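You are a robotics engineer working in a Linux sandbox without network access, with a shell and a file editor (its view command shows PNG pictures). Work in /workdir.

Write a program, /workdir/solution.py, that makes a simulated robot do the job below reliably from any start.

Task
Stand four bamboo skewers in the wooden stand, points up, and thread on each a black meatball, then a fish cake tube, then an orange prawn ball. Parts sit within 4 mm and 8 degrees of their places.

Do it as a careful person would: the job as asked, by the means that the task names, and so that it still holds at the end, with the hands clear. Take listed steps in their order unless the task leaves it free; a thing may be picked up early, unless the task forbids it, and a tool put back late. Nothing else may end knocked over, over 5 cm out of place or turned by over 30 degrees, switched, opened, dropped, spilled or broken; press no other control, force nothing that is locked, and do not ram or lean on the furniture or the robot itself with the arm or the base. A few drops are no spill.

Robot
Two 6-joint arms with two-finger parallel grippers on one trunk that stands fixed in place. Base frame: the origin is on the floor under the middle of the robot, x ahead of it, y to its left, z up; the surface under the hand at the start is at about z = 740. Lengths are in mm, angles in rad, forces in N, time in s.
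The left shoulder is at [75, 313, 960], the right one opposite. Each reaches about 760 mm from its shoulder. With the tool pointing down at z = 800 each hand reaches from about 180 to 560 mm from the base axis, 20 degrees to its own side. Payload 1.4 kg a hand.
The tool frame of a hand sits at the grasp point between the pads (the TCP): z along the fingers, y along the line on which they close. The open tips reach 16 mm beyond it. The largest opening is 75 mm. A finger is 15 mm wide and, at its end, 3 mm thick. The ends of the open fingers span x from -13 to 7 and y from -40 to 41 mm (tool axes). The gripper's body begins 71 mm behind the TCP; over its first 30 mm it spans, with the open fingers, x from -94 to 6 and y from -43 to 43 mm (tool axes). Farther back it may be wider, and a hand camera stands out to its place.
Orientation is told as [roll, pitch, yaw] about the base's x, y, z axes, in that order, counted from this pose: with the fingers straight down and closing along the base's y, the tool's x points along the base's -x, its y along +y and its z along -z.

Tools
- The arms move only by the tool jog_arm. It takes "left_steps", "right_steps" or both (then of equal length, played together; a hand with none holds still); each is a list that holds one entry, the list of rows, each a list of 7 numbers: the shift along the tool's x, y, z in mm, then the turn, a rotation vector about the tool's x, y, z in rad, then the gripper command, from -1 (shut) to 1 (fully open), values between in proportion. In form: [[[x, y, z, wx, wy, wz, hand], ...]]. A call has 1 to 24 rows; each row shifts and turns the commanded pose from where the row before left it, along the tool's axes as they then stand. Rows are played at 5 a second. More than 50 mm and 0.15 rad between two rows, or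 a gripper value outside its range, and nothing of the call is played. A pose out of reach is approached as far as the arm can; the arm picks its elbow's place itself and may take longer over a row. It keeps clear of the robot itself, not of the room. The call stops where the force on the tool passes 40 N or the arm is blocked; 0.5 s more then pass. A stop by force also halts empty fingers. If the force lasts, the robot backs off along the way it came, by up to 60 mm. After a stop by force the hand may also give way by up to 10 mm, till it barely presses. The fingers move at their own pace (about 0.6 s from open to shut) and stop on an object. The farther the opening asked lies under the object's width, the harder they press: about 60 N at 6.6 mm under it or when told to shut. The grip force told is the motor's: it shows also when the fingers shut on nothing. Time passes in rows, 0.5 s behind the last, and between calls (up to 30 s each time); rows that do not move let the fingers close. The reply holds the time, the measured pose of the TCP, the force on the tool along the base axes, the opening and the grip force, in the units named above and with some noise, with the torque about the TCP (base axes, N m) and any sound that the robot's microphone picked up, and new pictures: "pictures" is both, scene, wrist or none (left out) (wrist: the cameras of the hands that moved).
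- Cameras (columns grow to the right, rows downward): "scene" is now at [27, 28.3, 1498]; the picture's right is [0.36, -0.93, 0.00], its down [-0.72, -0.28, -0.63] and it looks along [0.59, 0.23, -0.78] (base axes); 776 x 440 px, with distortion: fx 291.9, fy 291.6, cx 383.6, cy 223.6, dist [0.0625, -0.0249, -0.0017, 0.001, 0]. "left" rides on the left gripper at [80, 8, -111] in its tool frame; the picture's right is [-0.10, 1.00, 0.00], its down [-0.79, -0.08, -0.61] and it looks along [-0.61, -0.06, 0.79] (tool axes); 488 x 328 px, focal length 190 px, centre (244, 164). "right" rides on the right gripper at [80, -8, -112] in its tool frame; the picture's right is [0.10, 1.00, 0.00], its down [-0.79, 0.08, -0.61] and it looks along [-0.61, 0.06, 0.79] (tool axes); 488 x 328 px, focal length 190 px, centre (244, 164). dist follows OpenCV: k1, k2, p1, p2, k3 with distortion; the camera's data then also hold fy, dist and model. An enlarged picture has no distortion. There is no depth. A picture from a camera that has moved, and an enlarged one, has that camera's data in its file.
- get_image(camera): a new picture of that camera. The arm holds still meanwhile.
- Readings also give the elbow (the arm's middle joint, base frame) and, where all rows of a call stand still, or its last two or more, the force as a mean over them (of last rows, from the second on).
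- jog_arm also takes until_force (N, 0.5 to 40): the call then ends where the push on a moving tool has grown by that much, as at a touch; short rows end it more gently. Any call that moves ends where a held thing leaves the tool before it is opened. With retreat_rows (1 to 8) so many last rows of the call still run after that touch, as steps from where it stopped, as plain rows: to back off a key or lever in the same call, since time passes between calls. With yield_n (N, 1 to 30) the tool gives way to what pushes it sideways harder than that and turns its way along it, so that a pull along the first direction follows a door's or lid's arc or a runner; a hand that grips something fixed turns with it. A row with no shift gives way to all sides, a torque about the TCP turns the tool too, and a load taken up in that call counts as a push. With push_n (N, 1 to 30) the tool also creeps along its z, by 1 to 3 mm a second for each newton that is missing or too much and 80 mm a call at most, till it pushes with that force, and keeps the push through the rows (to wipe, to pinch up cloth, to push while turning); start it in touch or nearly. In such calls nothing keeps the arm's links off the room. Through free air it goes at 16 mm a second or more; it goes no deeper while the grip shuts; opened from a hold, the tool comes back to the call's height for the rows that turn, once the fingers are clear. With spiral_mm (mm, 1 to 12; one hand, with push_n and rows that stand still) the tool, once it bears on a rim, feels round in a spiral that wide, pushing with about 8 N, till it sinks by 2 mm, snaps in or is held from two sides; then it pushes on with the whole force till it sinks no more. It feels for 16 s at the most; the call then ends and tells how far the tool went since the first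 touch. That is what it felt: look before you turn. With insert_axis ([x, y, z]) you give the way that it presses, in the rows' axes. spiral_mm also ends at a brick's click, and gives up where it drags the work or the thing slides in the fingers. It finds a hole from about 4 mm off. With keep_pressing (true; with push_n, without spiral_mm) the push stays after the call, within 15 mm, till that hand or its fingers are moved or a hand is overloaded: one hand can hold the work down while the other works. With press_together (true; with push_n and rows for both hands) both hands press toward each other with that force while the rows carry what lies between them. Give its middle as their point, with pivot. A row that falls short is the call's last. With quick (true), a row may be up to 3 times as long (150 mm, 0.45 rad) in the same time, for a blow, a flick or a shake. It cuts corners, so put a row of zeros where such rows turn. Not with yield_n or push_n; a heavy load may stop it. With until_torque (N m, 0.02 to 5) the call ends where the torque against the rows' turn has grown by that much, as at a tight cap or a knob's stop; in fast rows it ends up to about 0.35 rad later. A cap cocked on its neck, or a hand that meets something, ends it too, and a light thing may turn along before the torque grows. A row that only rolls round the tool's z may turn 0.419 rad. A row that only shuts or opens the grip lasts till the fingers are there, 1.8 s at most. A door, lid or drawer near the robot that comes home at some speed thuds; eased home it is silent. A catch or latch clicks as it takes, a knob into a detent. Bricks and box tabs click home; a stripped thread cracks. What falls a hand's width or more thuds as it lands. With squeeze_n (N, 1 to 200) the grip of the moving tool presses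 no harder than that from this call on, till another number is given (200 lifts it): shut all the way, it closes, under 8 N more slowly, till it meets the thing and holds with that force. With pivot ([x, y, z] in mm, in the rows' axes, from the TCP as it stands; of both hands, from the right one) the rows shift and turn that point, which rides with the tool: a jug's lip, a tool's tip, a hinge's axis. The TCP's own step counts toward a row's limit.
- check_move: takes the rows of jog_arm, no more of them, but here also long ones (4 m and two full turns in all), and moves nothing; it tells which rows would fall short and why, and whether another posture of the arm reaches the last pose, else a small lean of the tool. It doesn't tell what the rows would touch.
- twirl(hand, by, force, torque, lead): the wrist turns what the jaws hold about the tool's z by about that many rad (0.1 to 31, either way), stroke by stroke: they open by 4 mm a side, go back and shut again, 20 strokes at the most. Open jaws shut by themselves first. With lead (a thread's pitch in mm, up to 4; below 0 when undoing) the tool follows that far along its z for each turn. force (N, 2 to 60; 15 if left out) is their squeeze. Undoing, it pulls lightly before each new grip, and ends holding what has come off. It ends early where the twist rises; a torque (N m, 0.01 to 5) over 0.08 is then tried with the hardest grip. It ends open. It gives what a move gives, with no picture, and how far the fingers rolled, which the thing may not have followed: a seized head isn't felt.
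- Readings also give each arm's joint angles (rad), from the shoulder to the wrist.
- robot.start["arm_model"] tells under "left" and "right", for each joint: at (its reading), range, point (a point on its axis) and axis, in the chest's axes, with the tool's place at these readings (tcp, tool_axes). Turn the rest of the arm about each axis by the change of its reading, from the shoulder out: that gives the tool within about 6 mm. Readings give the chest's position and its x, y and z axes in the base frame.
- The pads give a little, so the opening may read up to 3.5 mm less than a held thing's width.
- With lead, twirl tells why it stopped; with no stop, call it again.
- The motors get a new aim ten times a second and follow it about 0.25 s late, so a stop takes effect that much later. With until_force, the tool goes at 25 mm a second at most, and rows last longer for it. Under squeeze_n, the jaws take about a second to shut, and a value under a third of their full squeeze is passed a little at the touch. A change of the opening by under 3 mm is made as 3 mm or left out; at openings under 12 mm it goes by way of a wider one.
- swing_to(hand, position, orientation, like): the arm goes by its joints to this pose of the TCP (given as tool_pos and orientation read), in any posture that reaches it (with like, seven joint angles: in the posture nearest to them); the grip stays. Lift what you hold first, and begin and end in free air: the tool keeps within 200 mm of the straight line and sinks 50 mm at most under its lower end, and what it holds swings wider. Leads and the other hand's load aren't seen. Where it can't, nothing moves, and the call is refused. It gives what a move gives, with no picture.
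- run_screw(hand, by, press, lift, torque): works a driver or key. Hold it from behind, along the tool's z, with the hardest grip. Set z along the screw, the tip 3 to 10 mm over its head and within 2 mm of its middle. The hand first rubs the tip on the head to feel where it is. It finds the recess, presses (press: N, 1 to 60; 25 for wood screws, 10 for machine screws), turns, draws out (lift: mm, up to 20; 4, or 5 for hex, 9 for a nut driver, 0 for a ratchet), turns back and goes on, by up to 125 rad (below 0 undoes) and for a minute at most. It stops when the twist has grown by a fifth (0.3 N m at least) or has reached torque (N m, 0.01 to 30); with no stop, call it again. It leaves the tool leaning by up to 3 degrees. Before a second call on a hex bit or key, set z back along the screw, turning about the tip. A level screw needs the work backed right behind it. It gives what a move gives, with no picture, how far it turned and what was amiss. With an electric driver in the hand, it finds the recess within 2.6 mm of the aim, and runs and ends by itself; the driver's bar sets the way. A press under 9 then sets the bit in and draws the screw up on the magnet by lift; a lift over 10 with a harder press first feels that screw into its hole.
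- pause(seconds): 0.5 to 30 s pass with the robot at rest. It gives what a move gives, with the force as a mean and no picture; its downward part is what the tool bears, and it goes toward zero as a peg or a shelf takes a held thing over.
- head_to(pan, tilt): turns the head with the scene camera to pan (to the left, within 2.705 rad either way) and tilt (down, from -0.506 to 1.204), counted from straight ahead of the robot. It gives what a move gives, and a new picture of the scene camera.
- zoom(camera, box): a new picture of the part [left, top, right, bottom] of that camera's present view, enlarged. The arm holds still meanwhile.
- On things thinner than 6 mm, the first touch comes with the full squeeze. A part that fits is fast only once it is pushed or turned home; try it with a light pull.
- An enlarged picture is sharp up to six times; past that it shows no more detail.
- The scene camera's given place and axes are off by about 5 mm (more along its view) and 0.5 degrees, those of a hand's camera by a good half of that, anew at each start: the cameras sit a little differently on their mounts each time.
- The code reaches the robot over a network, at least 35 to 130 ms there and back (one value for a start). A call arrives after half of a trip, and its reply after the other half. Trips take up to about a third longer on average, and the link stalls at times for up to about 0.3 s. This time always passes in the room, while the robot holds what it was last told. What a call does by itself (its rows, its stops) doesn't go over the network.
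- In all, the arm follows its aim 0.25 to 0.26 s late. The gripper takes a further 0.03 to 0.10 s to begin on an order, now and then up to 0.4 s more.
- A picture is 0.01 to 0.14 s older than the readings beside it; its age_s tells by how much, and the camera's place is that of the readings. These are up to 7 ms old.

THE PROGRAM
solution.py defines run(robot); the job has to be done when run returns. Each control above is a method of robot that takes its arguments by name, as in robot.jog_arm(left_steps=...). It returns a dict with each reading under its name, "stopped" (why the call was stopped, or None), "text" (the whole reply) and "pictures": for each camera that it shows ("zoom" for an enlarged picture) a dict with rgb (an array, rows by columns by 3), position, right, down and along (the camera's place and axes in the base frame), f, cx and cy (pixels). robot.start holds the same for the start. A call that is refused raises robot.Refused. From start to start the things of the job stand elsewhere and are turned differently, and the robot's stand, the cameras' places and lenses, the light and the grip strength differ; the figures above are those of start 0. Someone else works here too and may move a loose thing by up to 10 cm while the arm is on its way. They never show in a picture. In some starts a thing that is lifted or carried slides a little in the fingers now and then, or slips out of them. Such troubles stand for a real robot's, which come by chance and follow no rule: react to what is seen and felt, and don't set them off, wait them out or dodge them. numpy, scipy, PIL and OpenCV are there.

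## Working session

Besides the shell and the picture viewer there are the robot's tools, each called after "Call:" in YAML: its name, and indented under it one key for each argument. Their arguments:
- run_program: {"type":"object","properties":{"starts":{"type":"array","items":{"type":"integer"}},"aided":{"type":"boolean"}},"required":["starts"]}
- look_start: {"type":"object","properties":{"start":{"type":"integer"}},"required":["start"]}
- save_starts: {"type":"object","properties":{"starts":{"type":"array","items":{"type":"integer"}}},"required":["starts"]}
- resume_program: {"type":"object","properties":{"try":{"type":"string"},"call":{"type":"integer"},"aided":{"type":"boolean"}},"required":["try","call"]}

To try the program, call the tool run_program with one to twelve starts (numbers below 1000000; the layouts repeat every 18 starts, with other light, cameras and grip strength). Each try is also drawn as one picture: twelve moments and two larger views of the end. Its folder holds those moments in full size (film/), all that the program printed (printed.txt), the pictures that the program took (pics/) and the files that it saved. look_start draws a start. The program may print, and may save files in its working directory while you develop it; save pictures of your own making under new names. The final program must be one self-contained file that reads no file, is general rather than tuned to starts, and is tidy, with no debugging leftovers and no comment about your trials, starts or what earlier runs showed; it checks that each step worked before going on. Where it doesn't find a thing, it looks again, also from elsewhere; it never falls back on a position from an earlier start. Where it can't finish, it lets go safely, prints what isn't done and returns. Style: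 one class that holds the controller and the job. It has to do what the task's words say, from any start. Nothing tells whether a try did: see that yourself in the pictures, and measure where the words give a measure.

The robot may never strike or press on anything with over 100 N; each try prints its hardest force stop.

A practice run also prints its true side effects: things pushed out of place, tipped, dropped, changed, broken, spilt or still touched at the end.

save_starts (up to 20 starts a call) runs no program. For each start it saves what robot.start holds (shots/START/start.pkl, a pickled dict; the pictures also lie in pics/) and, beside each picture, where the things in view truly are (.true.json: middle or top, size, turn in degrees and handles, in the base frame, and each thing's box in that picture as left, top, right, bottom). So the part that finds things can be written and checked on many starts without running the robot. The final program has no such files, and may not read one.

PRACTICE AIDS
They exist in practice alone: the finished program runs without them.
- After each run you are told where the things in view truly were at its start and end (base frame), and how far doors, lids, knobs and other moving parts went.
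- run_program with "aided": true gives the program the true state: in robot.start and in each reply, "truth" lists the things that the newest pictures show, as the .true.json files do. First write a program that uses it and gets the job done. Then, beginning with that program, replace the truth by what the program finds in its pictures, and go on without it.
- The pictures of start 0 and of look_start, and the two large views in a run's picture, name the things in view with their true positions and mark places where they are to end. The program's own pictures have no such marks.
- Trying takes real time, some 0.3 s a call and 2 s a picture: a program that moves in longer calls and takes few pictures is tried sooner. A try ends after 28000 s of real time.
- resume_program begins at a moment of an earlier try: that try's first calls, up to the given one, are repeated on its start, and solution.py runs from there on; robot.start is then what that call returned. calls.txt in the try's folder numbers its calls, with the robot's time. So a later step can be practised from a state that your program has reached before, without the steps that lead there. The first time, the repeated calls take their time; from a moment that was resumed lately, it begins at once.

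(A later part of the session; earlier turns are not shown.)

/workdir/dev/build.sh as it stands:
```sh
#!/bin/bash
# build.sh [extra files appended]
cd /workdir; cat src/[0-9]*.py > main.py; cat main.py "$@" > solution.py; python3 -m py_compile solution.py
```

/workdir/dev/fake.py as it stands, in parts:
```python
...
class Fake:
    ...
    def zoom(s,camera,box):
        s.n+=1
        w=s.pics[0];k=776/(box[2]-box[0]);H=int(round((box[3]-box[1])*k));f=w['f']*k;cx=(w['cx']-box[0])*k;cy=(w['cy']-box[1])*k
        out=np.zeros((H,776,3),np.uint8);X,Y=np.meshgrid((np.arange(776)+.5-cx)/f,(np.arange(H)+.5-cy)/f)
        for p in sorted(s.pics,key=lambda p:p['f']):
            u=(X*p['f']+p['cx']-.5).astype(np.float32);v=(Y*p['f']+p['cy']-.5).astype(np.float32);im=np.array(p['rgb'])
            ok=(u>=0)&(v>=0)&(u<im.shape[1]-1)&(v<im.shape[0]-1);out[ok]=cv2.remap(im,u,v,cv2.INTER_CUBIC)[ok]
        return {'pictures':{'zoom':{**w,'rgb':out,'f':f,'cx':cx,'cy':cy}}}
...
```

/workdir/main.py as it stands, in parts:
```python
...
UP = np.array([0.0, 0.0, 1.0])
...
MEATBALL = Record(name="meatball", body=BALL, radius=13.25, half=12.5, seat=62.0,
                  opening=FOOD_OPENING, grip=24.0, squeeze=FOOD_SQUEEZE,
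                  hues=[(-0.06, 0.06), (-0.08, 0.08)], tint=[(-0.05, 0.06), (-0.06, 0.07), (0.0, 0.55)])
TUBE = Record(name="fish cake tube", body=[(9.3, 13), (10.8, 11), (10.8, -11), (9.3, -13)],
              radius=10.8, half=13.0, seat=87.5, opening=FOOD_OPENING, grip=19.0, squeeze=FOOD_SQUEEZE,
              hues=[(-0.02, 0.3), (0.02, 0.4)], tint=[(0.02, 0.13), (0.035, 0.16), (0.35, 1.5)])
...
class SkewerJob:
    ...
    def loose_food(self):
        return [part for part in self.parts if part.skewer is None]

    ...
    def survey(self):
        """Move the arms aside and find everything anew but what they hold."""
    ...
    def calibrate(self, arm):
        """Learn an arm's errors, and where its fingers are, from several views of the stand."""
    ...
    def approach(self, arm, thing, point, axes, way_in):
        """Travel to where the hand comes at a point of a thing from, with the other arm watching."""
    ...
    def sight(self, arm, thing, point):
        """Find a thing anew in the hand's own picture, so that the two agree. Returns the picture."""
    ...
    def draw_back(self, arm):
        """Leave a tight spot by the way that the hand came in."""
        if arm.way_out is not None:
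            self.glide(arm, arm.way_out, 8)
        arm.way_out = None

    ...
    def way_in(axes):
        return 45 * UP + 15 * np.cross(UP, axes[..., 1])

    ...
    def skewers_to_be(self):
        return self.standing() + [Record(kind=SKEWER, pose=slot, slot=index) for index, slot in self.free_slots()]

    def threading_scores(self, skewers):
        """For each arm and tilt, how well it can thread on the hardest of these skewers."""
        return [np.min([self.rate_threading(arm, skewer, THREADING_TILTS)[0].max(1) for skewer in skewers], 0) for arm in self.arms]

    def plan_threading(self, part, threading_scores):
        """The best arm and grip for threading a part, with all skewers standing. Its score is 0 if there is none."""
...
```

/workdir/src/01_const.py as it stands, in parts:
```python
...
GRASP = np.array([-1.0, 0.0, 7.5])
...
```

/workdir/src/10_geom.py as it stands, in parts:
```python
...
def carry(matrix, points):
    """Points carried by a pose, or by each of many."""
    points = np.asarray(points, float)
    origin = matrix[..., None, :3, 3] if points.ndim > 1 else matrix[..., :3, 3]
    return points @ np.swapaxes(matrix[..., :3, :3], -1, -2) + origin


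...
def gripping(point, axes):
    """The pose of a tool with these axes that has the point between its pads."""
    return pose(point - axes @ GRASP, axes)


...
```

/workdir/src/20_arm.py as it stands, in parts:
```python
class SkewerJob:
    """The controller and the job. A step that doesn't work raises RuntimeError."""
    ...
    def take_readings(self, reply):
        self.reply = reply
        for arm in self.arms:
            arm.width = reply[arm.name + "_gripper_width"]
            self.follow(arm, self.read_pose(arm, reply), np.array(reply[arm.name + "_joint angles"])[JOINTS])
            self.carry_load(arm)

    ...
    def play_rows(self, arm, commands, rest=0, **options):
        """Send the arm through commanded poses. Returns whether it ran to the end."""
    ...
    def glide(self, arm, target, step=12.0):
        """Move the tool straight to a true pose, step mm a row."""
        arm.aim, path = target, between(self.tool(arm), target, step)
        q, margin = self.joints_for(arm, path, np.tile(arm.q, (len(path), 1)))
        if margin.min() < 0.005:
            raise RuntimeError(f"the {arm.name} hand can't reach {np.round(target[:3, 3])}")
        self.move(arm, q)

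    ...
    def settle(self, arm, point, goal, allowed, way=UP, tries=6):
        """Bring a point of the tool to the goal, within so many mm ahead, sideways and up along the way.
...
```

View /tmp/m1.png

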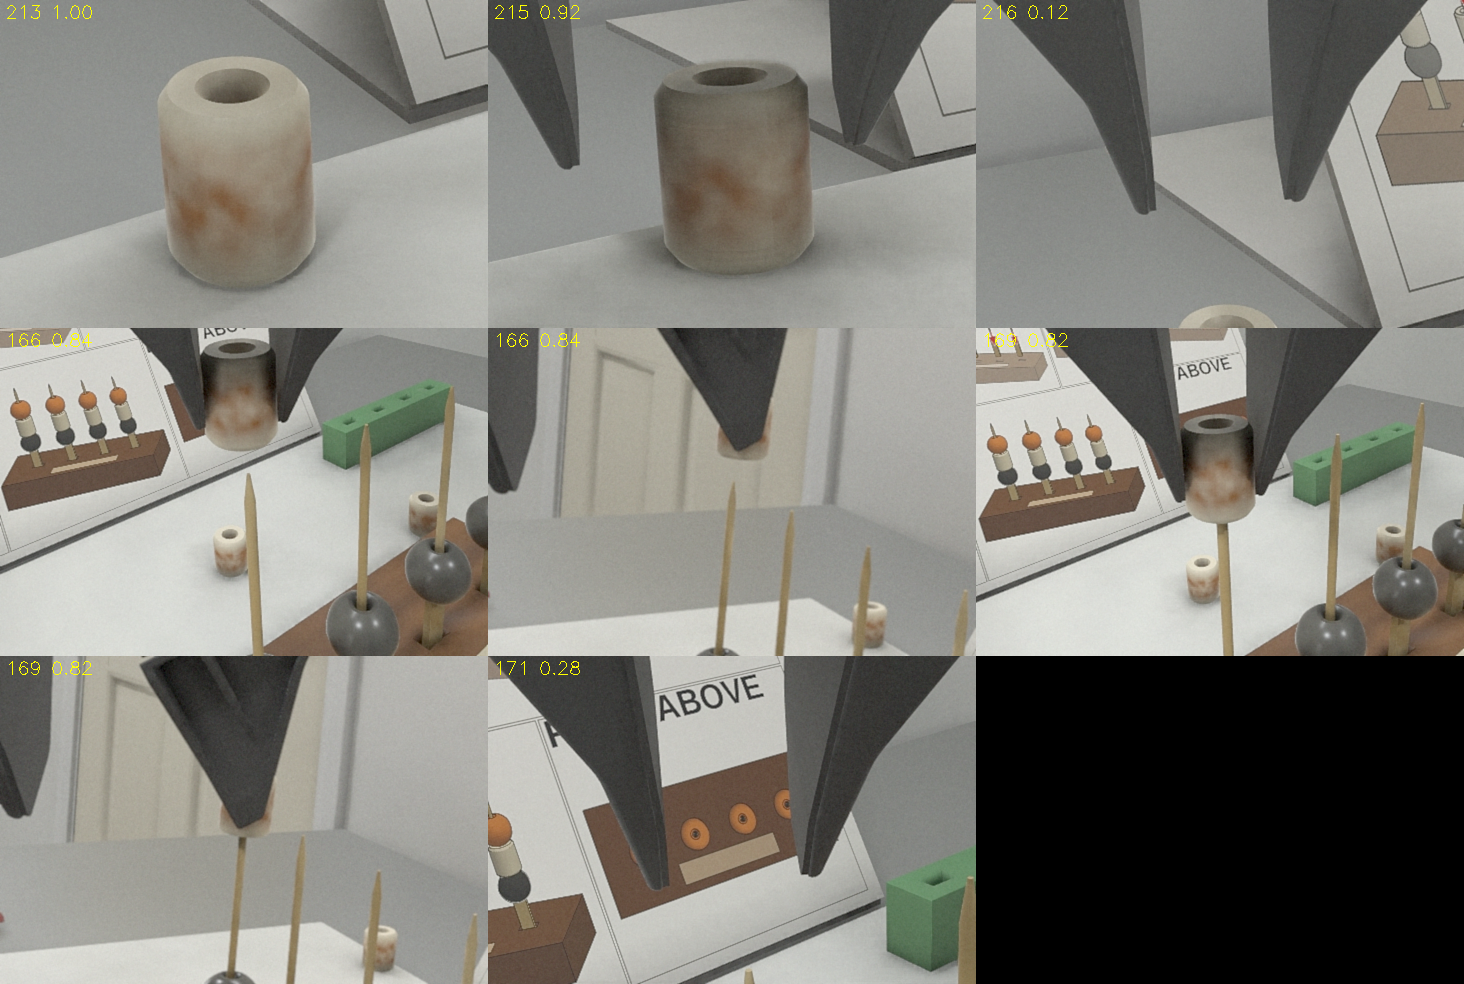

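View /tmp/m.png

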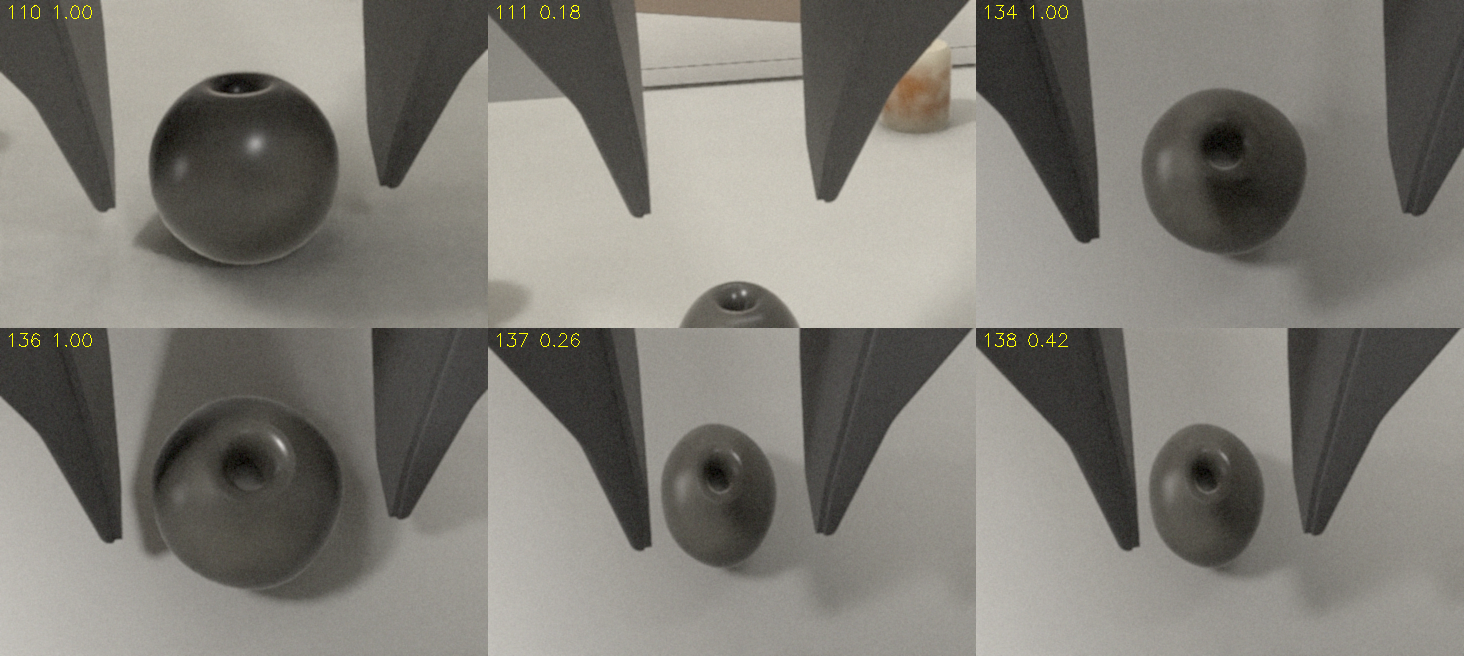

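```bash
cd /workdir && python3 - <<'E'
import re
for s in (6,16,0,9):
    print('==',s);cur=None;last=''
    for l in open(f'runs/018_start{s}/log.txt'):
        m=re.search(r'c(\d+)\s+close_on (\w+) (\w+)',l)
        if m: last=m.group(3)[:5]
        m=re.search(r'c(\d+)\s+opening (\w+) (24.0|19.0) .*-> ([\d.]+) ([\d.]+)(.*)',l)
        if m:
            if cur: print(cur)
            arm=m.group(2);cur=f"c{m.group(1)} {arm[0]} {last} {m.group(4)}/{m.group(5)}{'!' if 'stop' in m.group(6) else ''} :";n=0;continue
        if cur:
            m=re.search(r'drive (\w+).* w ([\d.]+) ([\d.]+)(.*)',l)
            if m and m.group(1)==arm and n<12: cur+=f" {m.group(2)}/{m.group(3)}{'!' if 'stop' in m.group(4) else ''}";n+=1
            if 'let_go' in l or 'RAISE' in l: print(cur);cur=None
E
```

```text
== 6
c215 l meatb 24.3/1.8 : 24.3/1.9 24.3/2.0 24.3/2.4 24.3/1.9 24.3/1.8 24.3/1.9 24.3/1.8 24.3/1.6
c243 l meatb 23.2/3.0! : 23.2/4.2 23.2/3.6 23.2/3.4 23.2/3.8 23.2/3.3 23.2/3.7 23.2/3.7 23.2/4.0 23.2/4.0 23.2/3.3 23.2/4.0
c274 l meatb 23.2/4.0! : 23.2/3.9 23.2/3.8 23.2/3.6 23.2/3.9 23.2/3.7 23.2/3.6 23.2/4.0 23.2/3.7 23.2/4.0 23.2/3.8 23.2/3.8 23.2/4.1
c306 l meatb 24.3/1.4 : 24.7/2.3 24.7/2.0 24.7/2.2 24.3/2.3 24.7/1.5 24.7/1.4 24.7/1.2 24.7/1.8 24.7/2.3 24.7/1.8 24.7/1.9 24.7/2.1
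c343 l fish 19.8/2.1 : 19.8/1.8 19.8/1.5 19.8/1.5 19.8/1.4 19.8/1.0 19.8/1.5 19.8/1.1 19.8/1.6
c372 l fish 18.2/2.6! : 18.2/2.5 18.2/2.5 18.2/2.5 18.2/2.9 18.2/2.7 18.2/2.4 18.2/3.0 18.2/3.1 18.2/2.5
c402 l fish 19.0/2.2 : 19.0/2.8! 19.0/2.8 19.0/3.3 19.0/2.8 19.0/3.1 19.0/3.0 19.0/2.9 19.0/3.0 19.0/3.2 19.0/2.8 19.0/3.3
c434 l fish 20.1/1.6 : 20.1/0.7 20.1/1.8 20.1/1.2 20.1/1.1 20.1/1.7 20.1/1.0 20.1/0.6 20.1/1.0 20.1/0.8 20.1/0.9 20.1/0.9
c465 l prawn 24.3/6.0 : 24.3/6.1 24.3/6.0 24.3/6.0 24.3/6.7 24.3/6.3 24.3/6.1 24.3/5.8 24.3/6.0
== 16
c69 l meatb 24.0/10.7 : 22.8/3.1! 22.8/3.1 22.8/3.6 22.8/3.2 22.8/3.6 22.8/3.5 22.8/3.3
c116 r prawn 26.4/1.9 : 26.4/2.0 26.4/1.7 26.4/1.7 26.4/1.7
c319 r meatb 23.8/1.3! : 23.8/1.1 23.8/1.4 23.8/1.4 23.8/1.2 23.8/1.4 23.8/1.4 23.8/1.5 23.8/1.8 23.8/1.2 23.8/1.4 23.8/1.6 23.8/1.1
c352 r meatb 24.2/2.2 : 24.0/1.7! 24.0/1.8 24.0/1.8 24.0/1.5 24.0/1.5 24.0/0.8 24.0/1.0 24.0/1.9 24.0/1.5 24.0/1.6
c385 r meatb 22.8/3.6! : 22.8/3.1 22.8/3.5 22.8/3.6 22.8/3.1 22.8/3.3 22.8/3.7 22.8/3.6 22.8/3.4
c417 l meatb 22.6/3.4! : 22.6/4.4 22.6/3.6 22.6/3.8 22.6/3.5 22.6/3.3 22.6/3.3 22.6/3.6 22.6/3.3 22.6/3.7 22.6/3.9 22.6/3.9 22.6/3.4
c458 l fish 19.9/1.4 : 19.9/1.3 19.9/1.5 19.9/1.7 19.9/1.6 19.9/1.5 19.9/1.5 19.9/1.4 19.9/1.3 19.2/0.1!
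c505 r fish 18.7/2.9! : 18.7/2.9 18.7/2.6 18.7/2.6 18.7/2.1 18.7/2.8 18.7/3.0 18.7/3.1 18.7/2.8 18.7/2.9 18.7/2.5 18.7/2.7 18.7/3.1
c538 r fish 20.6/0.8 : 20.6/1.2 20.6/0.7 20.6/0.8 20.6/1.2 20.6/1.6 20.6/1.3 20.6/1.4 20.6/1.2 20.6/0.9 20.6/1.0
c574 l fish 20.9/1.3 : 18.7/0.1!
== 0
c72 l prawn 25.1/7.0 : 25.5/6.1 25.5/6.0 25.5/5.8 25.5/6.2
c245 l meatb 23.6/1.9 : 23.6/2.3 23.6/1.8 23.6/2.0 23.6/1.6 23.6/1.8 23.6/2.1 23.6/2.2 23.6/1.8 23.6/1.6 23.6/1.4
c275 l meatb 24.7/1.4 : 24.7/1.1 24.7/1.7 24.7/1.3 24.7/1.8 24.7/1.5 24.7/1.5 24.7/1.6 24.7/1.4 24.7/1.3 24.7/1.8
c306 l meatb 24.3/0.1! : 24.3/0.0
c392 l meatb 23.2/7.3 : 23.9/0.2!
c449 l meatb 24.3/1.4 : 24.3/1.0 24.3/1.1 24.3/1.1 24.3/1.7
c579 l meatb 23.9/0.1 : 23.9/0.1
== 9
c70 r prawn 26.4/2.2 : 26.4/1.7 26.4/1.5 26.4/1.9 26.4/1.8 26.4/1.5
c277 l meatb 24.5/2.2 : 24.5/1.3 24.5/2.5 24.5/1.7 24.5/2.2 24.5/1.6 24.5/1.9 24.5/2.8 24.5/1.9 24.5/1.5 24.5/2.5 24.5/2.1
c309 l meatb 23.3/3.7! : 23.3/3.7 23.3/3.7 23.3/3.7 23.3/4.0 23.3/3.2 23.3/3.5 23.3/3.6 23.3/3.5 23.3/3.5
c339 l meatb 24.2/10.4 : 23.0/3.3! 23.0/4.3 23.0/4.3 23.0/4.2 23.0/3.7 23.0/4.2 23.0/3.5 23.0/4.7 23.0/3.8 23.0/4.6 23.0/4.1 23.0/3.7
c375 l meatb 24.2/10.9 : 22.8/4.1! 22.8/3.4 22.8/4.2 22.8/4.5 22.8/3.8 22.8/4.5 22.8/4.2 22.8/4.5 22.8/4.5 22.8/4.1 22.8/4.1 22.8/4.1
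c423 l fish 18.5/2.5 : 18.5/1.8 18.5/2.1 18.5/1.8 18.5/2.3 18.5/2.3 18.5/2.1 18.5/2.0 18.5/2.0
c454 l fish 19.2/0.9! : 19.2/1.4 19.2/1.4! 19.2/1.0 19.2/1.5 19.2/1.5 19.2/1.2 19.2/0.9 19.2/1.4 19.2/1.4 19.2/1.5
c485 l fish 20.4/2.2 : 20.4/1.6 20.9/3.4 20.9/3.7 20.9/3.3 20.9/3.7 20.9/3.6 20.9/3.2 20.9/3.3 20.9/4.2
c522 r fish 17.5/3.2 : 17.5/3.4 17.5/3.8 17.5/4.0 17.5/4.1 17.5/3.7 17.5/3.9 17.5/3.6
c550 r prawn 26.2/2.9 : 26.2/2.7 26.2/3.2 26.2/3.9 26.2/3.6 26.2/3.3 26.2/3.1 26.2/3.1 26.2/3.0 26.2/2.7 26.2/2.9 26.2/2.9
c580 r prawn 25.2/5.6 : 25.2/5.6 25.2/5.5 25.2/6.1 25.2/5.6 25.2/5.2 25.2/5.5 25.2/5.2 25.2/5.3 25.2/5.7 25.2/5.3
c610 r prawn 25.2/5.0 : 25.2/4.6 25.2/4.5 25.2/4.1 25.2/4.5 25.2/4.8 25.2/4.7 25.2/5.4 25.2/4.6 25.2/5.1 25.2/4.7 25.2/5.0 25.2/5.0
c643 r prawn 25.2/6.1 : 25.2/5.8 25.2/5.5 25.2/6.3 25.2/6.2 25.2/6.1 25.2/6.0 25.2/5.6 25.2/5.3 25.2/5.5
```

```bash
cd /workdir && cat > solution.py <<'E'
import numpy as np
def run(robot):
    def grip(w, n=1, dz=0, **k):
        return robot.jog_arm(left_steps=[[[0,0,dz,0,0,0,2*w/75-1]]*n], **k)
    def s(r): return '%.1f/%.0f%s' % (r['left_gripper_width'], r['left_finger_force'], '!' if r['stopped'] else '')
    for sq, w0, w1, n, dz in ((None, 39, 24, 10, 0), (None, 28.2, 25, 10, 0), (None, 30, 25, 8, 0), (None, 39, 24, 10, 0.01), (None, 70, 24, 10, 0.01),(1.5, 39, 24, 10, 0), (1.5, 39, 24, 10, 0.01), (200, 39, 24, 8, 0)):
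        out = []
        for k in range(n):
            t0 = grip(w0)['clock']
            a = grip(w1, dz=dz, **({'squeeze_n': sq} if sq else {})); b = robot.pause(seconds=1.5)
            out.append('%.1f:%s' % (a['clock'] - t0, s(a)) + ('>' + s(b) if s(a) != s(b) else ''))
        print(sq, w0, w1, dz, *out)
    grip(30); print([grip(w)['left_gripper_width'] for w in (29.5, 29, 28.5, 28, 27.5, 27, 26.5, 26, 25.5, 25, 24.5, 24, 24.5, 25, 25.5, 26, 26.5, 27)])
E
```

```text
(no output)
```

Call:
run_program:
  starts: [0]
  aided: true

```text
start 0: the program ran to its end; ended at 341 s after 247 calls; force stops 0; side effects: none; picture: runs/019_start0/film.png
truly, at the start (base frame, mm): bamboo skewer middle [662.0, -70.0, 834.0], turned -90.0 degrees; pierced meatball middle [543.0, 436.0, 762.0], turned -56.0 degrees; fish cake tube middle [655.0, 237.0, 763.0], turned -42.0 degrees; pierced prawn ball middle [369.0, -72.0, 752.0], turned -72.0 degrees; bamboo skewer middle [662.0, -110.0, 834.0], turned -90.0 degrees; pierced meatball middle [445.0, 402.0, 762.0], turned -11.0 degrees; fish cake tube middle [554.0, 374.0, 763.0], turned -69.0 degrees; pierced prawn ball middle [363.0, -125.0, 752.0], turned 166.0 degrees; bamboo skewer middle [662.0, -150.0, 834.0], turned -90.0 degrees; pierced meatball middle [308.0, 303.0, 752.0], turned -160.0 degrees; fish cake tube middle [628.0, 182.0, 763.0], turned 49.0 degrees; pierced prawn ball middle [375.0, 99.0, 752.0], turned -7.0 degrees; bamboo skewer middle [662.0, -190.0, 834.0], turned -90.0 degrees; pierced meatball middle [513.0, 306.0, 762.0], turned -142.0 degrees; fish cake tube middle [612.0, 448.0, 763.0], turned 129.0 degrees; pierced prawn ball middle [379.0, -19.0, 752.0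], turned -126.0 degrees
truly, at the end (base frame, mm): bamboo skewer middle [662.0, -70.0, 834.0], turned -90.0 degrees; pierced meatball middle [543.0, 436.0, 762.0], turned -56.0 degrees; fish cake tube middle [655.0, 237.0, 763.0], turned -42.0 degrees; pierced prawn ball middle [369.0, -72.0, 752.0], turned -72.0 degrees; bamboo skewer middle [662.0, -110.0, 834.0], turned -90.0 degrees; pierced meatball middle [445.0, 402.0, 762.0], turned -11.0 degrees; fish cake tube middle [554.0, 374.0, 763.0], turned -69.0 degrees; pierced prawn ball middle [363.0, -125.0, 752.0], turned 166.0 degrees; bamboo skewer middle [662.0, -150.0, 834.0], turned -90.0 degrees; pierced meatball middle [308.0, 303.0, 752.0], turned -160.0 degrees; fish cake tube middle [628.0, 182.0, 763.0], turned 49.0 degrees; pierced prawn ball middle [375.0, 99.0, 752.0], turned -7.0 degrees; bamboo skewer middle [662.0, -190.0, 834.0], turned -90.0 degrees; pierced meatball middle [513.0, 306.0, 762.0], turned -142.0 degrees; fish cake tube middle [612.0, 448.0, 763.0], turned 129.0 degrees; pierced prawn ball middle [379.0, -19.0, 752.0], turned -126.0 degrees
None 39 24 0 1.0:23.9/0 1.0:23.9/0 1.0:23.9/0 1.0:23.9/0 1.0:23.9/0 1.0:23.9/0 1.1:23.9/0 0.9:23.9/0 1.0:23.9/0 1.0:23.9/0
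None 28.2 25 0 0.8:25.1/0 1.3:25.1/0 1.3:25.1/0 0.8:25.1/0 0.8:25.1/0 0.8:25.1/0 0.8:25.1/0 1.3:25.1/0 1.3:25.1/0 1.4:25.1/0
None 30 25 0 0.9:25.1/0 0.8:25.1/0 1.0:25.1/0 0.8:25.1/0 1.0:25.1/0 0.8:25.1/0 1.0:25.1/0 1.0:25.1/0
None 39 24 0.01 1.0:23.9/0 1.0:23.9/0 1.0:23.9/0 1.0:23.9/0 1.0:23.9/0 1.0:23.9/0 1.0:23.9/0 1.0:23.9/0 1.0:23.9/0 1.0:23.9/0
None 70 24 0.01 1.0:23.6/0 1.1:24.3/0 1.0:23.9/0 1.0:24.3/0 1.2:24.3/0 1.0:23.9/0 1.1:23.6/0 1.3:23.6/0 1.2:23.6/0 1.1:24.3/0
1.5 39 24 0 1.6:23.2/0 1.4:24.3/0 1.6:23.2/0 1.6:23.2/0 1.6:23.2/0 1.6:23.2/0 1.6:23.2/0 1.6:23.2/0 1.6:23.2/0 1.6:23.2/0
1.5 39 24 0.01 1.6:23.2/0 1.6:23.2/0 1.4:24.3/0 1.6:23.2/0 1.6:23.2/0 1.6:23.2/0 1.6:24.3/0 1.4:24.3/0 1.6:23.2/0 1.6:23.2/0
200 39 24 0 1.0:24.3/0 1.0:24.3/0 1.0:24.3/0 1.0:24.3/0 1.0:24.3/0 1.0:24.3/0 1.0:24.3/0 1.0:24.3/0
[30.0, 30.0, 30.0, 27.4, 27.4, 27.4, 27.4, 27.4, 27.4, 24.3, 24.3, 24.3, 24.3, 24.3, 24.3, 27.4, 27.4, 27.4]
```

```bash
cd /workdir && cat > solution.py <<'E'
import numpy as np
def run(robot):
    def grip(w, n=1, dz=0, **k):
        return robot.jog_arm(left_steps=[[[0,0,dz,0,0,0,2*w/75-1]]*n], **k)
    def s(r): return '%.1f/%.1f%s' % (r['left_gripper_width'], r['left_finger_force'], '!' if r['stopped'] else '')
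    for w1 in (26.6, 26.2, 25.8, 25.5, 25.2, 24.9, 24.6, 24.3, 24.0, 23.6, 23.2):
        out = []
        for k in range(8):
            t0 = grip(w1 + (3.2 if k < 5 else 6))['clock']
            a = grip(w1); b = robot.pause(seconds=1.0)
            out.append('%.1f:%s' % (a['clock'] - t0, s(a)) + ('>' + s(b) if abs(a['left_gripper_width'] - b['left_gripper_width']) > 0.1 else ''))
        print(w1, *out)
        if w1 < 25 and b['left_finger_force'] < 0.3: break
E
```

```text
(no output)
```

Call:
resume_program:
  try: "018_start0"
  call: 305
  aided: true

```text
start 0: the program ran to its end; ended at 716 s after 264 calls; force stops 0; side effects: sk black3 is still touched; picture: runs/020_start0/film.png
truly, at the start (base frame, mm): bamboo skewer middle [662.0, -70.0, 834.0], turned -90.0 degrees; pierced meatball middle [543.0, 436.0, 762.0], turned -56.0 degrees; fish cake tube middle [655.0, 237.0, 763.0], turned -42.0 degrees; pierced prawn ball middle [369.0, -72.0, 752.0], turned -72.0 degrees; bamboo skewer middle [662.0, -110.0, 834.0], turned -90.0 degrees; pierced meatball middle [445.0, 402.0, 762.0], turned -11.0 degrees; fish cake tube middle [554.0, 374.0, 763.0], turned -69.0 degrees; pierced prawn ball middle [363.0, -125.0, 752.0], turned 166.0 degrees; bamboo skewer middle [662.0, -150.0, 834.0], turned -90.0 degrees; pierced meatball middle [308.0, 303.0, 752.0], turned -160.0 degrees; fish cake tube middle [628.0, 182.0, 763.0], turned 49.0 degrees; pierced prawn ball middle [375.0, 99.0, 752.0], turned -7.0 degrees; bamboo skewer middle [662.0, -190.0, 834.0], turned -90.0 degrees; pierced meatball middle [513.0, 306.0, 762.0], turned -142.0 degrees; fish cake tube middle [612.0, 448.0, 763.0], turned 129.0 degrees;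 pierced prawn ball middle [379.0, -19.0, 752.0], turned -126.0 degrees
truly, at the end (base frame, mm): bamboo skewer middle [477.0, 35.0, 836.0], turned -95.0 degrees; pierced meatball middle [476.0, 185.0, 824.0], turned -88.0 degrees; fish cake tube middle [655.0, 237.0, 763.0], turned -42.0 degrees; pierced prawn ball middle [369.0, -72.0, 752.0], turned -72.0 degrees; bamboo skewer middle [476.0, 85.0, 836.0], turned -90.0 degrees; pierced meatball middle [476.0, 135.0, 824.0], turned -36.0 degrees; fish cake tube middle [554.0, 374.0, 763.0], turned -69.0 degrees; pierced prawn ball middle [363.0, -125.0, 752.0], turned 166.0 degrees; bamboo skewer middle [476.0, 135.0, 836.0], turned -90.0 degrees; pierced meatball middle [308.0, 303.0, 752.0], turned -160.0 degrees; fish cake tube middle [628.0, 182.0, 763.0], turned 49.0 degrees; pierced prawn ball middle [375.0, 99.0, 752.0], turned -7.0 degrees; bamboo skewer middle [477.0, 185.0, 836.0], turned -89.0 degrees; fish cake tube middle [612.0, 448.0, 763.0], turned 129.0 degrees; pierced prawn ball middle [351.0, 11.0, 752.0], turned -174.0 degrees; skewer stand middle [477.0, 110.0, 769.0], turned -90.0 degrees
26.6 0.8:24.7/0.7>25.1/0.4 0.8:25.8/1.1 0.8:26.2/0.4 1.3:27.0/0.0 0.8:26.2/0.5 0.8:25.5/0.9>25.1/0.6 0.8:25.5/1.0 1.0:25.5/0.6
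26.2 0.8:25.5/0.2 0.8:26.6/0.0 1.3:26.6/0.1 1.3:25.5/0.7 0.8:25.8/0.5 0.8:25.1/1.5>24.7/0.9 0.8:25.1/0.8 1.0:25.8/1.0
25.8 1.3:25.1/1.4 0.8:26.2/0.0 0.8:25.5/0.8 0.8:26.2/0.0 1.4:26.2/0.0 1.0:26.2/0.1 1.1:25.5/1.1 1.0:24.7/0.7
25.5 1.3:24.7/0.7 1.3:25.1/1.3 1.2:25.1/1.0 1.3:26.2/0.2 1.3:25.5/0.9 0.8:24.7/1.2>24.3/0.9 1.0:24.7/1.2 1.0:25.8/1.3
25.2 1.3:25.1/0.9 1.1:25.5/1.2! 0.8:24.3/0.9 0.8:25.5/0.8 0.8:24.7/0.5 0.8:23.9/1.7 0.8:24.3/2.0 1.0:24.3/0.8
24.9 0.8:24.7/1.0 1.0:23.2/2.0!>23.6/2.1 1.1:24.7/0.9! 1.4:23.9/1.5 0.9:24.3/1.0 1.0:24.3/0.8 1.0:24.7/1.0 1.0:23.9/1.4
24.6 1.3:23.9/0.6 1.4:25.1/1.3 1.0:24.3/1.5! 1.0:24.7/1.2! 0.8:23.9/1.4 1.0:23.9/1.0 1.0:24.3/1.3 1.0:23.6/1.8
24.3 1.0:23.9/1.3! 1.0:23.9/1.2! 1.2:23.6/1.1 1.3:23.6/2.0 1.0:23.9/1.3! 1.3:23.2/1.7 1.0:24.3/1.4 1.0:23.9/1.7
24.0 1.3:23.2/2.0 1.2:23.6/2.0 1.0:23.6/1.0! 1.0:23.9/1.5! 1.3:24.3/1.8 1.0:23.6/1.5 0.8:23.9/1.9 0.8:25.8/1.3
23.6 0.8:25.8/1.0 0.9:25.8/0.5 0.8:25.8/1.1 0.8:25.8/1.3 0.8:25.8/0.9 1.3:23.2/2.0! 1.6:22.0/3.8! 1.4:23.6/2.2!
23.2 1.0:22.8/2.4! 0.8:23.2/2.4 1.3:22.8/2.4 1.1:23.2/2.7! 0.8:22.4/2.7 1.4:21.7/3.4!>22.0/3.8 0.9:25.1/1.3 1.0:23.6/1.9
```

```bash
cd /workdir && cat > solution.py <<'E'
import numpy as np
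def run(robot):
    def grip(w, n=1, dz=0, **k):
        return robot.jog_arm(left_steps=[[[0,0,dz,0,0,0,2*w/75-1]]*n], **k)
    def s(r): return '%.1f/%.1f%s' % (r['left_gripper_width'], r['left_finger_force'], '!' if r['stopped'] else '')
    print(grip(35, squeeze_n=200)['text'][:300])
    for w1, up in ((26.2, 3.2), (25.6, 3.2), (25, 3.2), (24.4, 3.2), (25.6, 13), (25, 13), (24.4, 13), (23.8, 13), (23, 13), (22, 13)):
        out = []
        for k in range(9):
            o = grip(w1 + up); t0 = o['clock']
            a = grip(w1); b = robot.pause(seconds=1.0)
            out.append('%.1f:%s' % (o['left_gripper_width'], s(a)) + ('>' + s(b) if abs(a['left_gripper_width'] - b['left_gripper_width']) > 0.1 else ''))
            if w1 < 25.1 and b['left_finger_force'] < 0.3: print(w1, up, *out); return
        print(w1, up, *out)
E
```

```text
(no output)
```

Call:
resume_program:
  try: "018_start0"
  call: 305
  aided: true

```text
start 0: the program ran to its end; ended at 472 s after 64 calls; force stops 0; side effects: sk black3 broken; picture: runs/021_start0/film.png
truly, at the start (base frame, mm): bamboo skewer middle [662.0, -70.0, 834.0], turned -90.0 degrees; pierced meatball middle [543.0, 436.0, 762.0], turned -56.0 degrees; fish cake tube middle [655.0, 237.0, 763.0], turned -42.0 degrees; pierced prawn ball middle [369.0, -72.0, 752.0], turned -72.0 degrees; bamboo skewer middle [662.0, -110.0, 834.0], turned -90.0 degrees; pierced meatball middle [445.0, 402.0, 762.0], turned -11.0 degrees; fish cake tube middle [554.0, 374.0, 763.0], turned -69.0 degrees; pierced prawn ball middle [363.0, -125.0, 752.0], turned 166.0 degrees; bamboo skewer middle [662.0, -150.0, 834.0], turned -90.0 degrees; pierced meatball middle [308.0, 303.0, 752.0], turned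 -160.0 degrees; fish cake tube middle [628.0, 182.0, 763.0], turned 49.0 degrees; pierced prawn ball middle [375.0, 99.0, 752.0], turned -7.0 degrees; bamboo skewer middle [662.0, -190.0, 834.0], turned -90.0 degrees; pierced meatball middle [513.0, 306.0, 762.0], turned -142.0 degrees; fish cake tube middle [612.0, 448.0, 763.0], turned 129.0 degrees; pierced prawn ball middle [379.0, -19.0, 752.0], turned -126.0 degrees
truly, at the end (base frame, mm): bamboo skewer middle [477.0, 35.0, 836.0], turned -95.0 degrees; pierced meatball middle [476.0, 185.0, 824.0], turned -88.0 degrees; fish cake tube middle [655.0, 237.0, 763.0], turned -42.0 degrees; pierced prawn ball middle [369.0, -72.0, 752.0], turned -72.0 degrees; bamboo skewer middle [476.0, 85.0, 836.0], turned -90.0 degrees; pierced meatball middle [476.0, 135.0, 824.0], turned -36.0 degrees; fish cake tube middle [554.0, 374.0, 763.0], turned -69.0 degrees; pierced prawn ball middle [363.0, -125.0, 752.0], turned 166.0 degrees; bamboo skewer middle [476.0, 135.0, 836.0], turned -90.0 degrees; pierced meatball middle [308.0, 303.0, 752.0], turned -160.0 degrees; fish cake tube middle [628.0, 182.0, 763.0], turned 49.0 degrees; pierced prawn ball middle [375.0, 99.0, 752.0], turned -7.0 degrees; bamboo skewer middle [477.0, 185.0, 836.0], turned -89.0 degrees; pierced meatball middle [513.0, 306.0, 762.0], turned -143.0 degrees; fish cake tube middle [612.0, 448.0, 763.0], turned 129.0 degrees; pierced prawn ball middle [351.0, 11.0, 752.0], turned -174.0 degrees
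clock: 394.0
left_tool_pos: [509.7, 306.9, 769.4]
left_orientation: [-0.064, -0.602, 0.049]
left_wrist_force: [-5.2, 0.3, 1.4]
left_mean force: [-5.22, 0.36, 1.42]
left_wrist_torque: [0.0, -0.06, -0.01]
left_gripper_width: 34.6
left_finger_force: 0.0
left_joint angles: [-0.037, 0.627, 0.0, 1.988, -0
26.2 3.2 29.6:26.6/0.1 29.6:26.6/0.1 29.6:26.6/0.0 29.6:26.6/0.0 29.6:26.6/0.0 29.6:26.6/0.1 29.6:26.6/0.1 29.6:26.6/0.1 29.6:26.6/0.1
25.6 3.2 29.6:25.8/0.4 28.9:25.8/0.9 28.9:25.8/0.5 28.9:25.8/1.2 28.9:26.2/0.4>25.8/0.1 28.9:26.2/0.1 29.3:23.6/1.8>26.2/0.0 29.3:25.5/1.6 28.5:25.8/0.9
25 3.2 28.9:25.1/0.7 27.7:25.1/1.2 28.1:25.1/0.1
```

```bash
cd /workdir && cat > solution.py <<'E'
import numpy as np
def run(robot):
    def grip(w, n=1, dz=0, **k):
        return robot.jog_arm(left_steps=[[[0,0,dz,0,0,0,2*w/75-1]]*n], **k)
    def s(r): return '%.1f/%.0f%s' % (r['left_gripper_width'], r['left_finger_force'], '!' if r['stopped'] else '')
    grip(35, squeeze_n=200)
    r = robot.check_move(left_steps=[[[0,0,0,0,0,0,0]]]); print(list(r)[:6])
    r2 = robot.zoom(camera='left', box=[203,126,285,181]); print(list(r2)[:8])
    poll = (lambda: robot.check_move(left_steps=[[[0,0,0,0,0,0,0]]])) if 'left_gripper_width' in r else (lambda: robot.zoom(camera='left', box=[203,126,285,181])) if 'left_gripper_width' in r2 else None
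    for w0, w1, sq in ((38, 34.8, 200), (70, 35, 1.5), (29, 25.8, 200), (39, 25.8, 200)):
        for k in range(4):
            t0 = grip(w0, dz=-0.6)['clock']
            R = [grip(w1, dz=0.6, squeeze_n=sq)] + ([poll() for _ in range(10)] if poll else [])
            print(w0, w1, sq, *['%.1f:%s' % (r['clock'] - t0, s(r)) for i, r in enumerate(R) if i in (0, 10) or abs(r['left_gripper_width'] - R[i-1]['left_gripper_width']) > 0.1])
E
```

```text
(no output)
```

Call:
resume_program:
  try: "018_start0"
  call: 305
  aided: true

```text
start 0: the program ran to its end; ended at 452 s after 35 calls; force stops 0; side effects: sk black3 is still touched; picture: runs/022_start0/film.png
truly, at the start (base frame, mm): bamboo skewer middle [662.0, -70.0, 834.0], turned -90.0 degrees; pierced meatball middle [543.0, 436.0, 762.0], turned -56.0 degrees; fish cake tube middle [655.0, 237.0, 763.0], turned -42.0 degrees; pierced prawn ball middle [369.0, -72.0, 752.0], turned -72.0 degrees; bamboo skewer middle [662.0, -110.0, 834.0], turned -90.0 degrees; pierced meatball middle [445.0, 402.0, 762.0], turned -11.0 degrees; fish cake tube middle [554.0, 374.0, 763.0], turned -69.0 degrees; pierced prawn ball middle [363.0, -125.0, 752.0], turned 166.0 degrees; bamboo skewer middle [662.0, -150.0, 834.0], turned -90.0 degrees; pierced meatball middle [308.0, 303.0, 752.0], turned -160.0 degrees; fish cake tube middle [628.0, 182.0, 763.0], turned 49.0 degrees; pierced prawn ball middle [375.0, 99.0, 752.0], turned -7.0 degrees; bamboo skewer middle [662.0, -190.0, 834.0], turned -90.0 degrees; pierced meatball middle [513.0, 306.0, 762.0], turned -142.0 degrees; fish cake tube middle [612.0, 448.0, 763.0], turned 129.0 degrees; pierced prawn ball middle [379.0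, -19.0, 752.0], turned -126.0 degrees
truly, at the end (base frame, mm): bamboo skewer middle [477.0, 35.0, 836.0], turned -95.0 degrees; pierced meatball middle [476.0, 185.0, 824.0], turned -88.0 degrees; fish cake tube middle [655.0, 237.0, 763.0], turned -42.0 degrees; pierced prawn ball middle [369.0, -72.0, 752.0], turned -72.0 degrees; bamboo skewer middle [476.0, 85.0, 836.0], turned -90.0 degrees; pierced meatball middle [476.0, 135.0, 824.0], turned -36.0 degrees; fish cake tube middle [554.0, 374.0, 763.0], turned -69.0 degrees; pierced prawn ball middle [363.0, -125.0, 752.0], turned 166.0 degrees; bamboo skewer middle [476.0, 135.0, 836.0], turned -90.0 degrees; pierced meatball middle [308.0, 303.0, 752.0], turned -160.0 degrees; fish cake tube middle [628.0, 182.0, 763.0], turned 49.0 degrees; pierced prawn ball middle [375.0, 99.0, 752.0], turned -7.0 degrees; bamboo skewer middle [477.0, 185.0, 836.0], turned -89.0 degrees; pierced meatball middle [513.0, 305.0, 762.0], turned -143.0 degrees; fish cake tube middle [612.0, 448.0, 763.0], turned 129.0 degrees; pierced prawn ball middle [351.0, 11.0, 752.0], turned -174.0 degrees
['stopped', 'text', 'every row is in reach', 'truth', 'pictures']
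['stopped', 'text', '5.95 times; it has an f, cx and cy of its own', 'truth', 'pictures']
38 34.8 200 0.8:34.6/0
38 34.8 200 1.3:34.6/0
38 34.8 200 1.3:34.6/0
38 34.8 200 1.3:34.6/0
70 35 1.5 2.8:35.7/0
70 35 1.5 2.8:35.7/0
70 35 1.5 2.8:35.7/0
70 35 1.5 2.9:35.7/0
29 25.8 200 1.3:25.8/0
29 25.8 200 1.3:25.8/0
29 25.8 200 1.3:25.8/1
29 25.8 200 1.3:25.8/1
39 25.8 200 5.6:26.2/1
39 25.8 200 5.6:26.2/1
39 25.8 200 5.5:26.2/0
39 25.8 200 1.0:26.2/0
```

```bash
cd /workdir && grep -h -A3 "opening .* 0.0 (15" runs/018_start*/log.txt | grep -o "opening.*\| w [0-9.]* [0-9.]*" | tr '\n' ' ' | sed 's/opening/\n/g' | cut -c1-120; sed -n 1,400p runs/022_start0/calls.txt | tail -36 | tr '\n' ';'; echo; tail -64 runs/021_start0/calls.txt | tr '\n' ';'
```

```text
 right 0.0 (15.0,) -> 2.7 19.2   w 2.7 19.0 
 right 0.0 (15.0,) -> 2.3 19.3   w 2.3 19.0 
 right 0.0 (15.0,) -> 2.3 18.3   w 2.3 18.5 
 right 0.0 (15.0,) -> 2.7 19.2   w 2.7 18.9 
 right 0.0 (15.0,) -> 2.4 18.0   w 2.4 17.5 
 right 0.0 (15.0,) -> 2.4 19.3   w 2.4 19.3 
 right 0.0 (15.0,) -> 2.4 19.1   w 2.4 19.5 
 right 0.0 (15.0,) -> 2.4 18.8   w 2.4 19.3 
 right 0.0 (15.0,) -> 2.3 18.4   w 2.3 18.8 
 right 0.0 (15.0,) -> 2.3 17.7   w 2.3 18.8 
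 right 0.0 (15.0,) -> 2.3 18.3   w 2.3 18.5 
 right 0.0 (15.0,) -> 2.3 18.6   w 2.3 18.3 
 right 0.0 (15.0,) -> 2.4 16.8   w 2.4 16.7 
 right 0.0 (15.0,) -> 2.4 16.5   w 2.4 16.5 
 right 0.0 (15.0,) -> 2.4 16.7   w 2.4 16.9 
 right 0.0 (15.0,) -> 2.4 16.9   w 2.4 17.3 
305 393.2 s jog_arm;306 394.0 s jog_arm;307 394.1 s check_move;308 394.1 s zoom;309 395.5 s jog_arm;310 396.3 s jog_arm;311 397.6 s jog_arm;312 398.9 s jog_arm;313 400.2 s jog_arm;314 401.5 s jog_arm;315 402.9 s jog_arm;316 404.2 s jog_arm;317 405.1 s jog_arm;318 407.9 s jog_arm;319 409.1 s jog_arm;320 411.9 s jog_arm;321 412.9 s jog_arm;322 415.7 s jog_arm;323 416.9 s jog_arm;324 419.8 s jog_arm;325 420.7 s jog_arm;326 422.0 s jog_arm;327 423.3 s jog_arm;328 424.6 s jog_arm;329 425.9 s jog_arm;330 427.2 s jog_arm;331 428.6 s jog_arm;332 429.9 s jog_arm;333 430.9 s jog_arm;334 436.5 s jog_arm;335 437.5 s jog_arm;336 443.1 s jog_arm;337 444.1 s jog_arm;338 449.6 s jog_arm;339 450.6 s jog_arm;340 451.6 s jog_arm;
306 394.0 s jog_arm;307 395.0 s jog_arm;308 395.8 s jog_arm;309 397.4 s pause;310 398.7 s jog_arm;311 400.0 s jog_arm;312 401.6 s pause;313 402.9 s jog_arm;314 403.7 s jog_arm;315 405.3 s pause;316 406.6 s jog_arm;317 407.9 s jog_arm;318 409.5 s pause;319 410.8 s jog_arm;320 411.6 s jog_arm;321 413.1 s pause;322 414.0 s jog_arm;323 415.3 s jog_arm;324 416.9 s pause;325 418.2 s jog_arm;326 419.5 s jog_arm;327 421.1 s pause;328 422.4 s jog_arm;329 423.2 s jog_arm;330 424.8 s pause;331 426.1 s jog_arm;332 427.4 s jog_arm;333 429.0 s pause;334 429.8 s jog_arm;335 430.6 s jog_arm;336 432.2 s pause;337 433.0 s jog_arm;338 434.3 s jog_arm;339 435.9 s pause;340 437.2 s jog_arm;341 438.0 s jog_arm;342 439.6 s pause;343 440.4 s jog_arm;344 441.7 s jog_arm;345 443.3 s pause;346 444.6 s jog_arm;347 445.4 s jog_arm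;348 447.0 s pause;349 447.8 s jog_arm;350 449.1 s jog_arm;351 450.7 s pause;352 451.5 s jog_arm;353 452.3 s jog_arm;354 453.9 s pause;355 454.7 s jog_arm;356 455.5 s jog_arm;357 457.1 s pause;358 458.4 s jog_arm;359 459.7 s jog_arm;360 461.3 s pause;361 462.1 s jog_arm;362 462.9 s jog_arm;363 464.5 s pause;364 465.3 s jog_arm;365 466.6 s jog_arm;366 468.2 s pause;367 469.5 s jog_arm;368 470.9 s jog_arm;369 472.4 s pause;
```

```bash
cd /workdir && cat > dev/p4.py <<'E'
import pickle
def run(robot):
    j = SkewerJob(robot); j.survey(); j.calibrate(j.left); j.calibrate(j.right); D = []
    for part in [p for k in (MEATBALL, TUBE) for p in j.loose_food() if p.kind is k]:
        try:
            plan = j.plan_threading(part, j.threading_scores(j.skewers_to_be()))
            if not plan.score: continue
            arm, axes = plan.arm, plan.axes; point = 1.5 * UP
            j.approach(arm, part, point, axes, j.way_in(axes)); j.sight(arm, part, point)
            j.glide(arm, gripping(carry(part.pose, point) + 3 * UP, axes)); j.sight(arm, part, point)
            j.settle(arm, GRASP, carry(part.pose, point), (2.0, 1.0, 2.0))
        except RuntimeError as e:
            print(e); j.draw_back(j.busy); continue
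        t = 24.8 if part.kind is MEATBALL else 20.0
        def g(w, **k):
            t0 = j.reply['clock']; arm.grip = 2 * w / 75 - 1; j.play_rows(arm, [], 1, **k)
            return arm.width, j.reply[arm.name + '_finger_force'], round(j.reply['clock'] - t0, 1), bool(j.reply['stopped'])
        broke = None; weak = 0
        for n in range(STRATS_N):
            name = 'ABCD'[n % 4]
            if name == 'A': r = [g(39, squeeze_n=200), g(t)]
            if name == 'B': r = [g(39)]; r += [g(t + 3)]; r += [g(arm.width - 0.15 - 1.95)]
            if name == 'C': r = [g(t + 5), g(t)]
            if name == 'D': r = [g(39), g(t, squeeze_n=1.5)]
            j.take_readings(robot.pause(seconds=1.0)); r += [(arm.width, j.reply[arm.name + '_finger_force'], 0, False)]
            D.append((part.kind.name, id(part), name, r))
            weak = weak + 1 if r[-1][1] < 0.35 else 0
            if weak >= 4: broke = n - 3; break
        print(part.kind.name[:4], arm.name, broke, '' if broke is None else D[-4][2:], '' if broke is None else D[-5][2:] if len(D) > 4 else '')
        g(39, squeeze_n=200); j.draw_back(arm)
        pickle.dump(D, open('grips.pkl', 'wb'))
STRATS_N = 80
E
dev/build.sh dev/p4.py
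```

```text
(no output)
```

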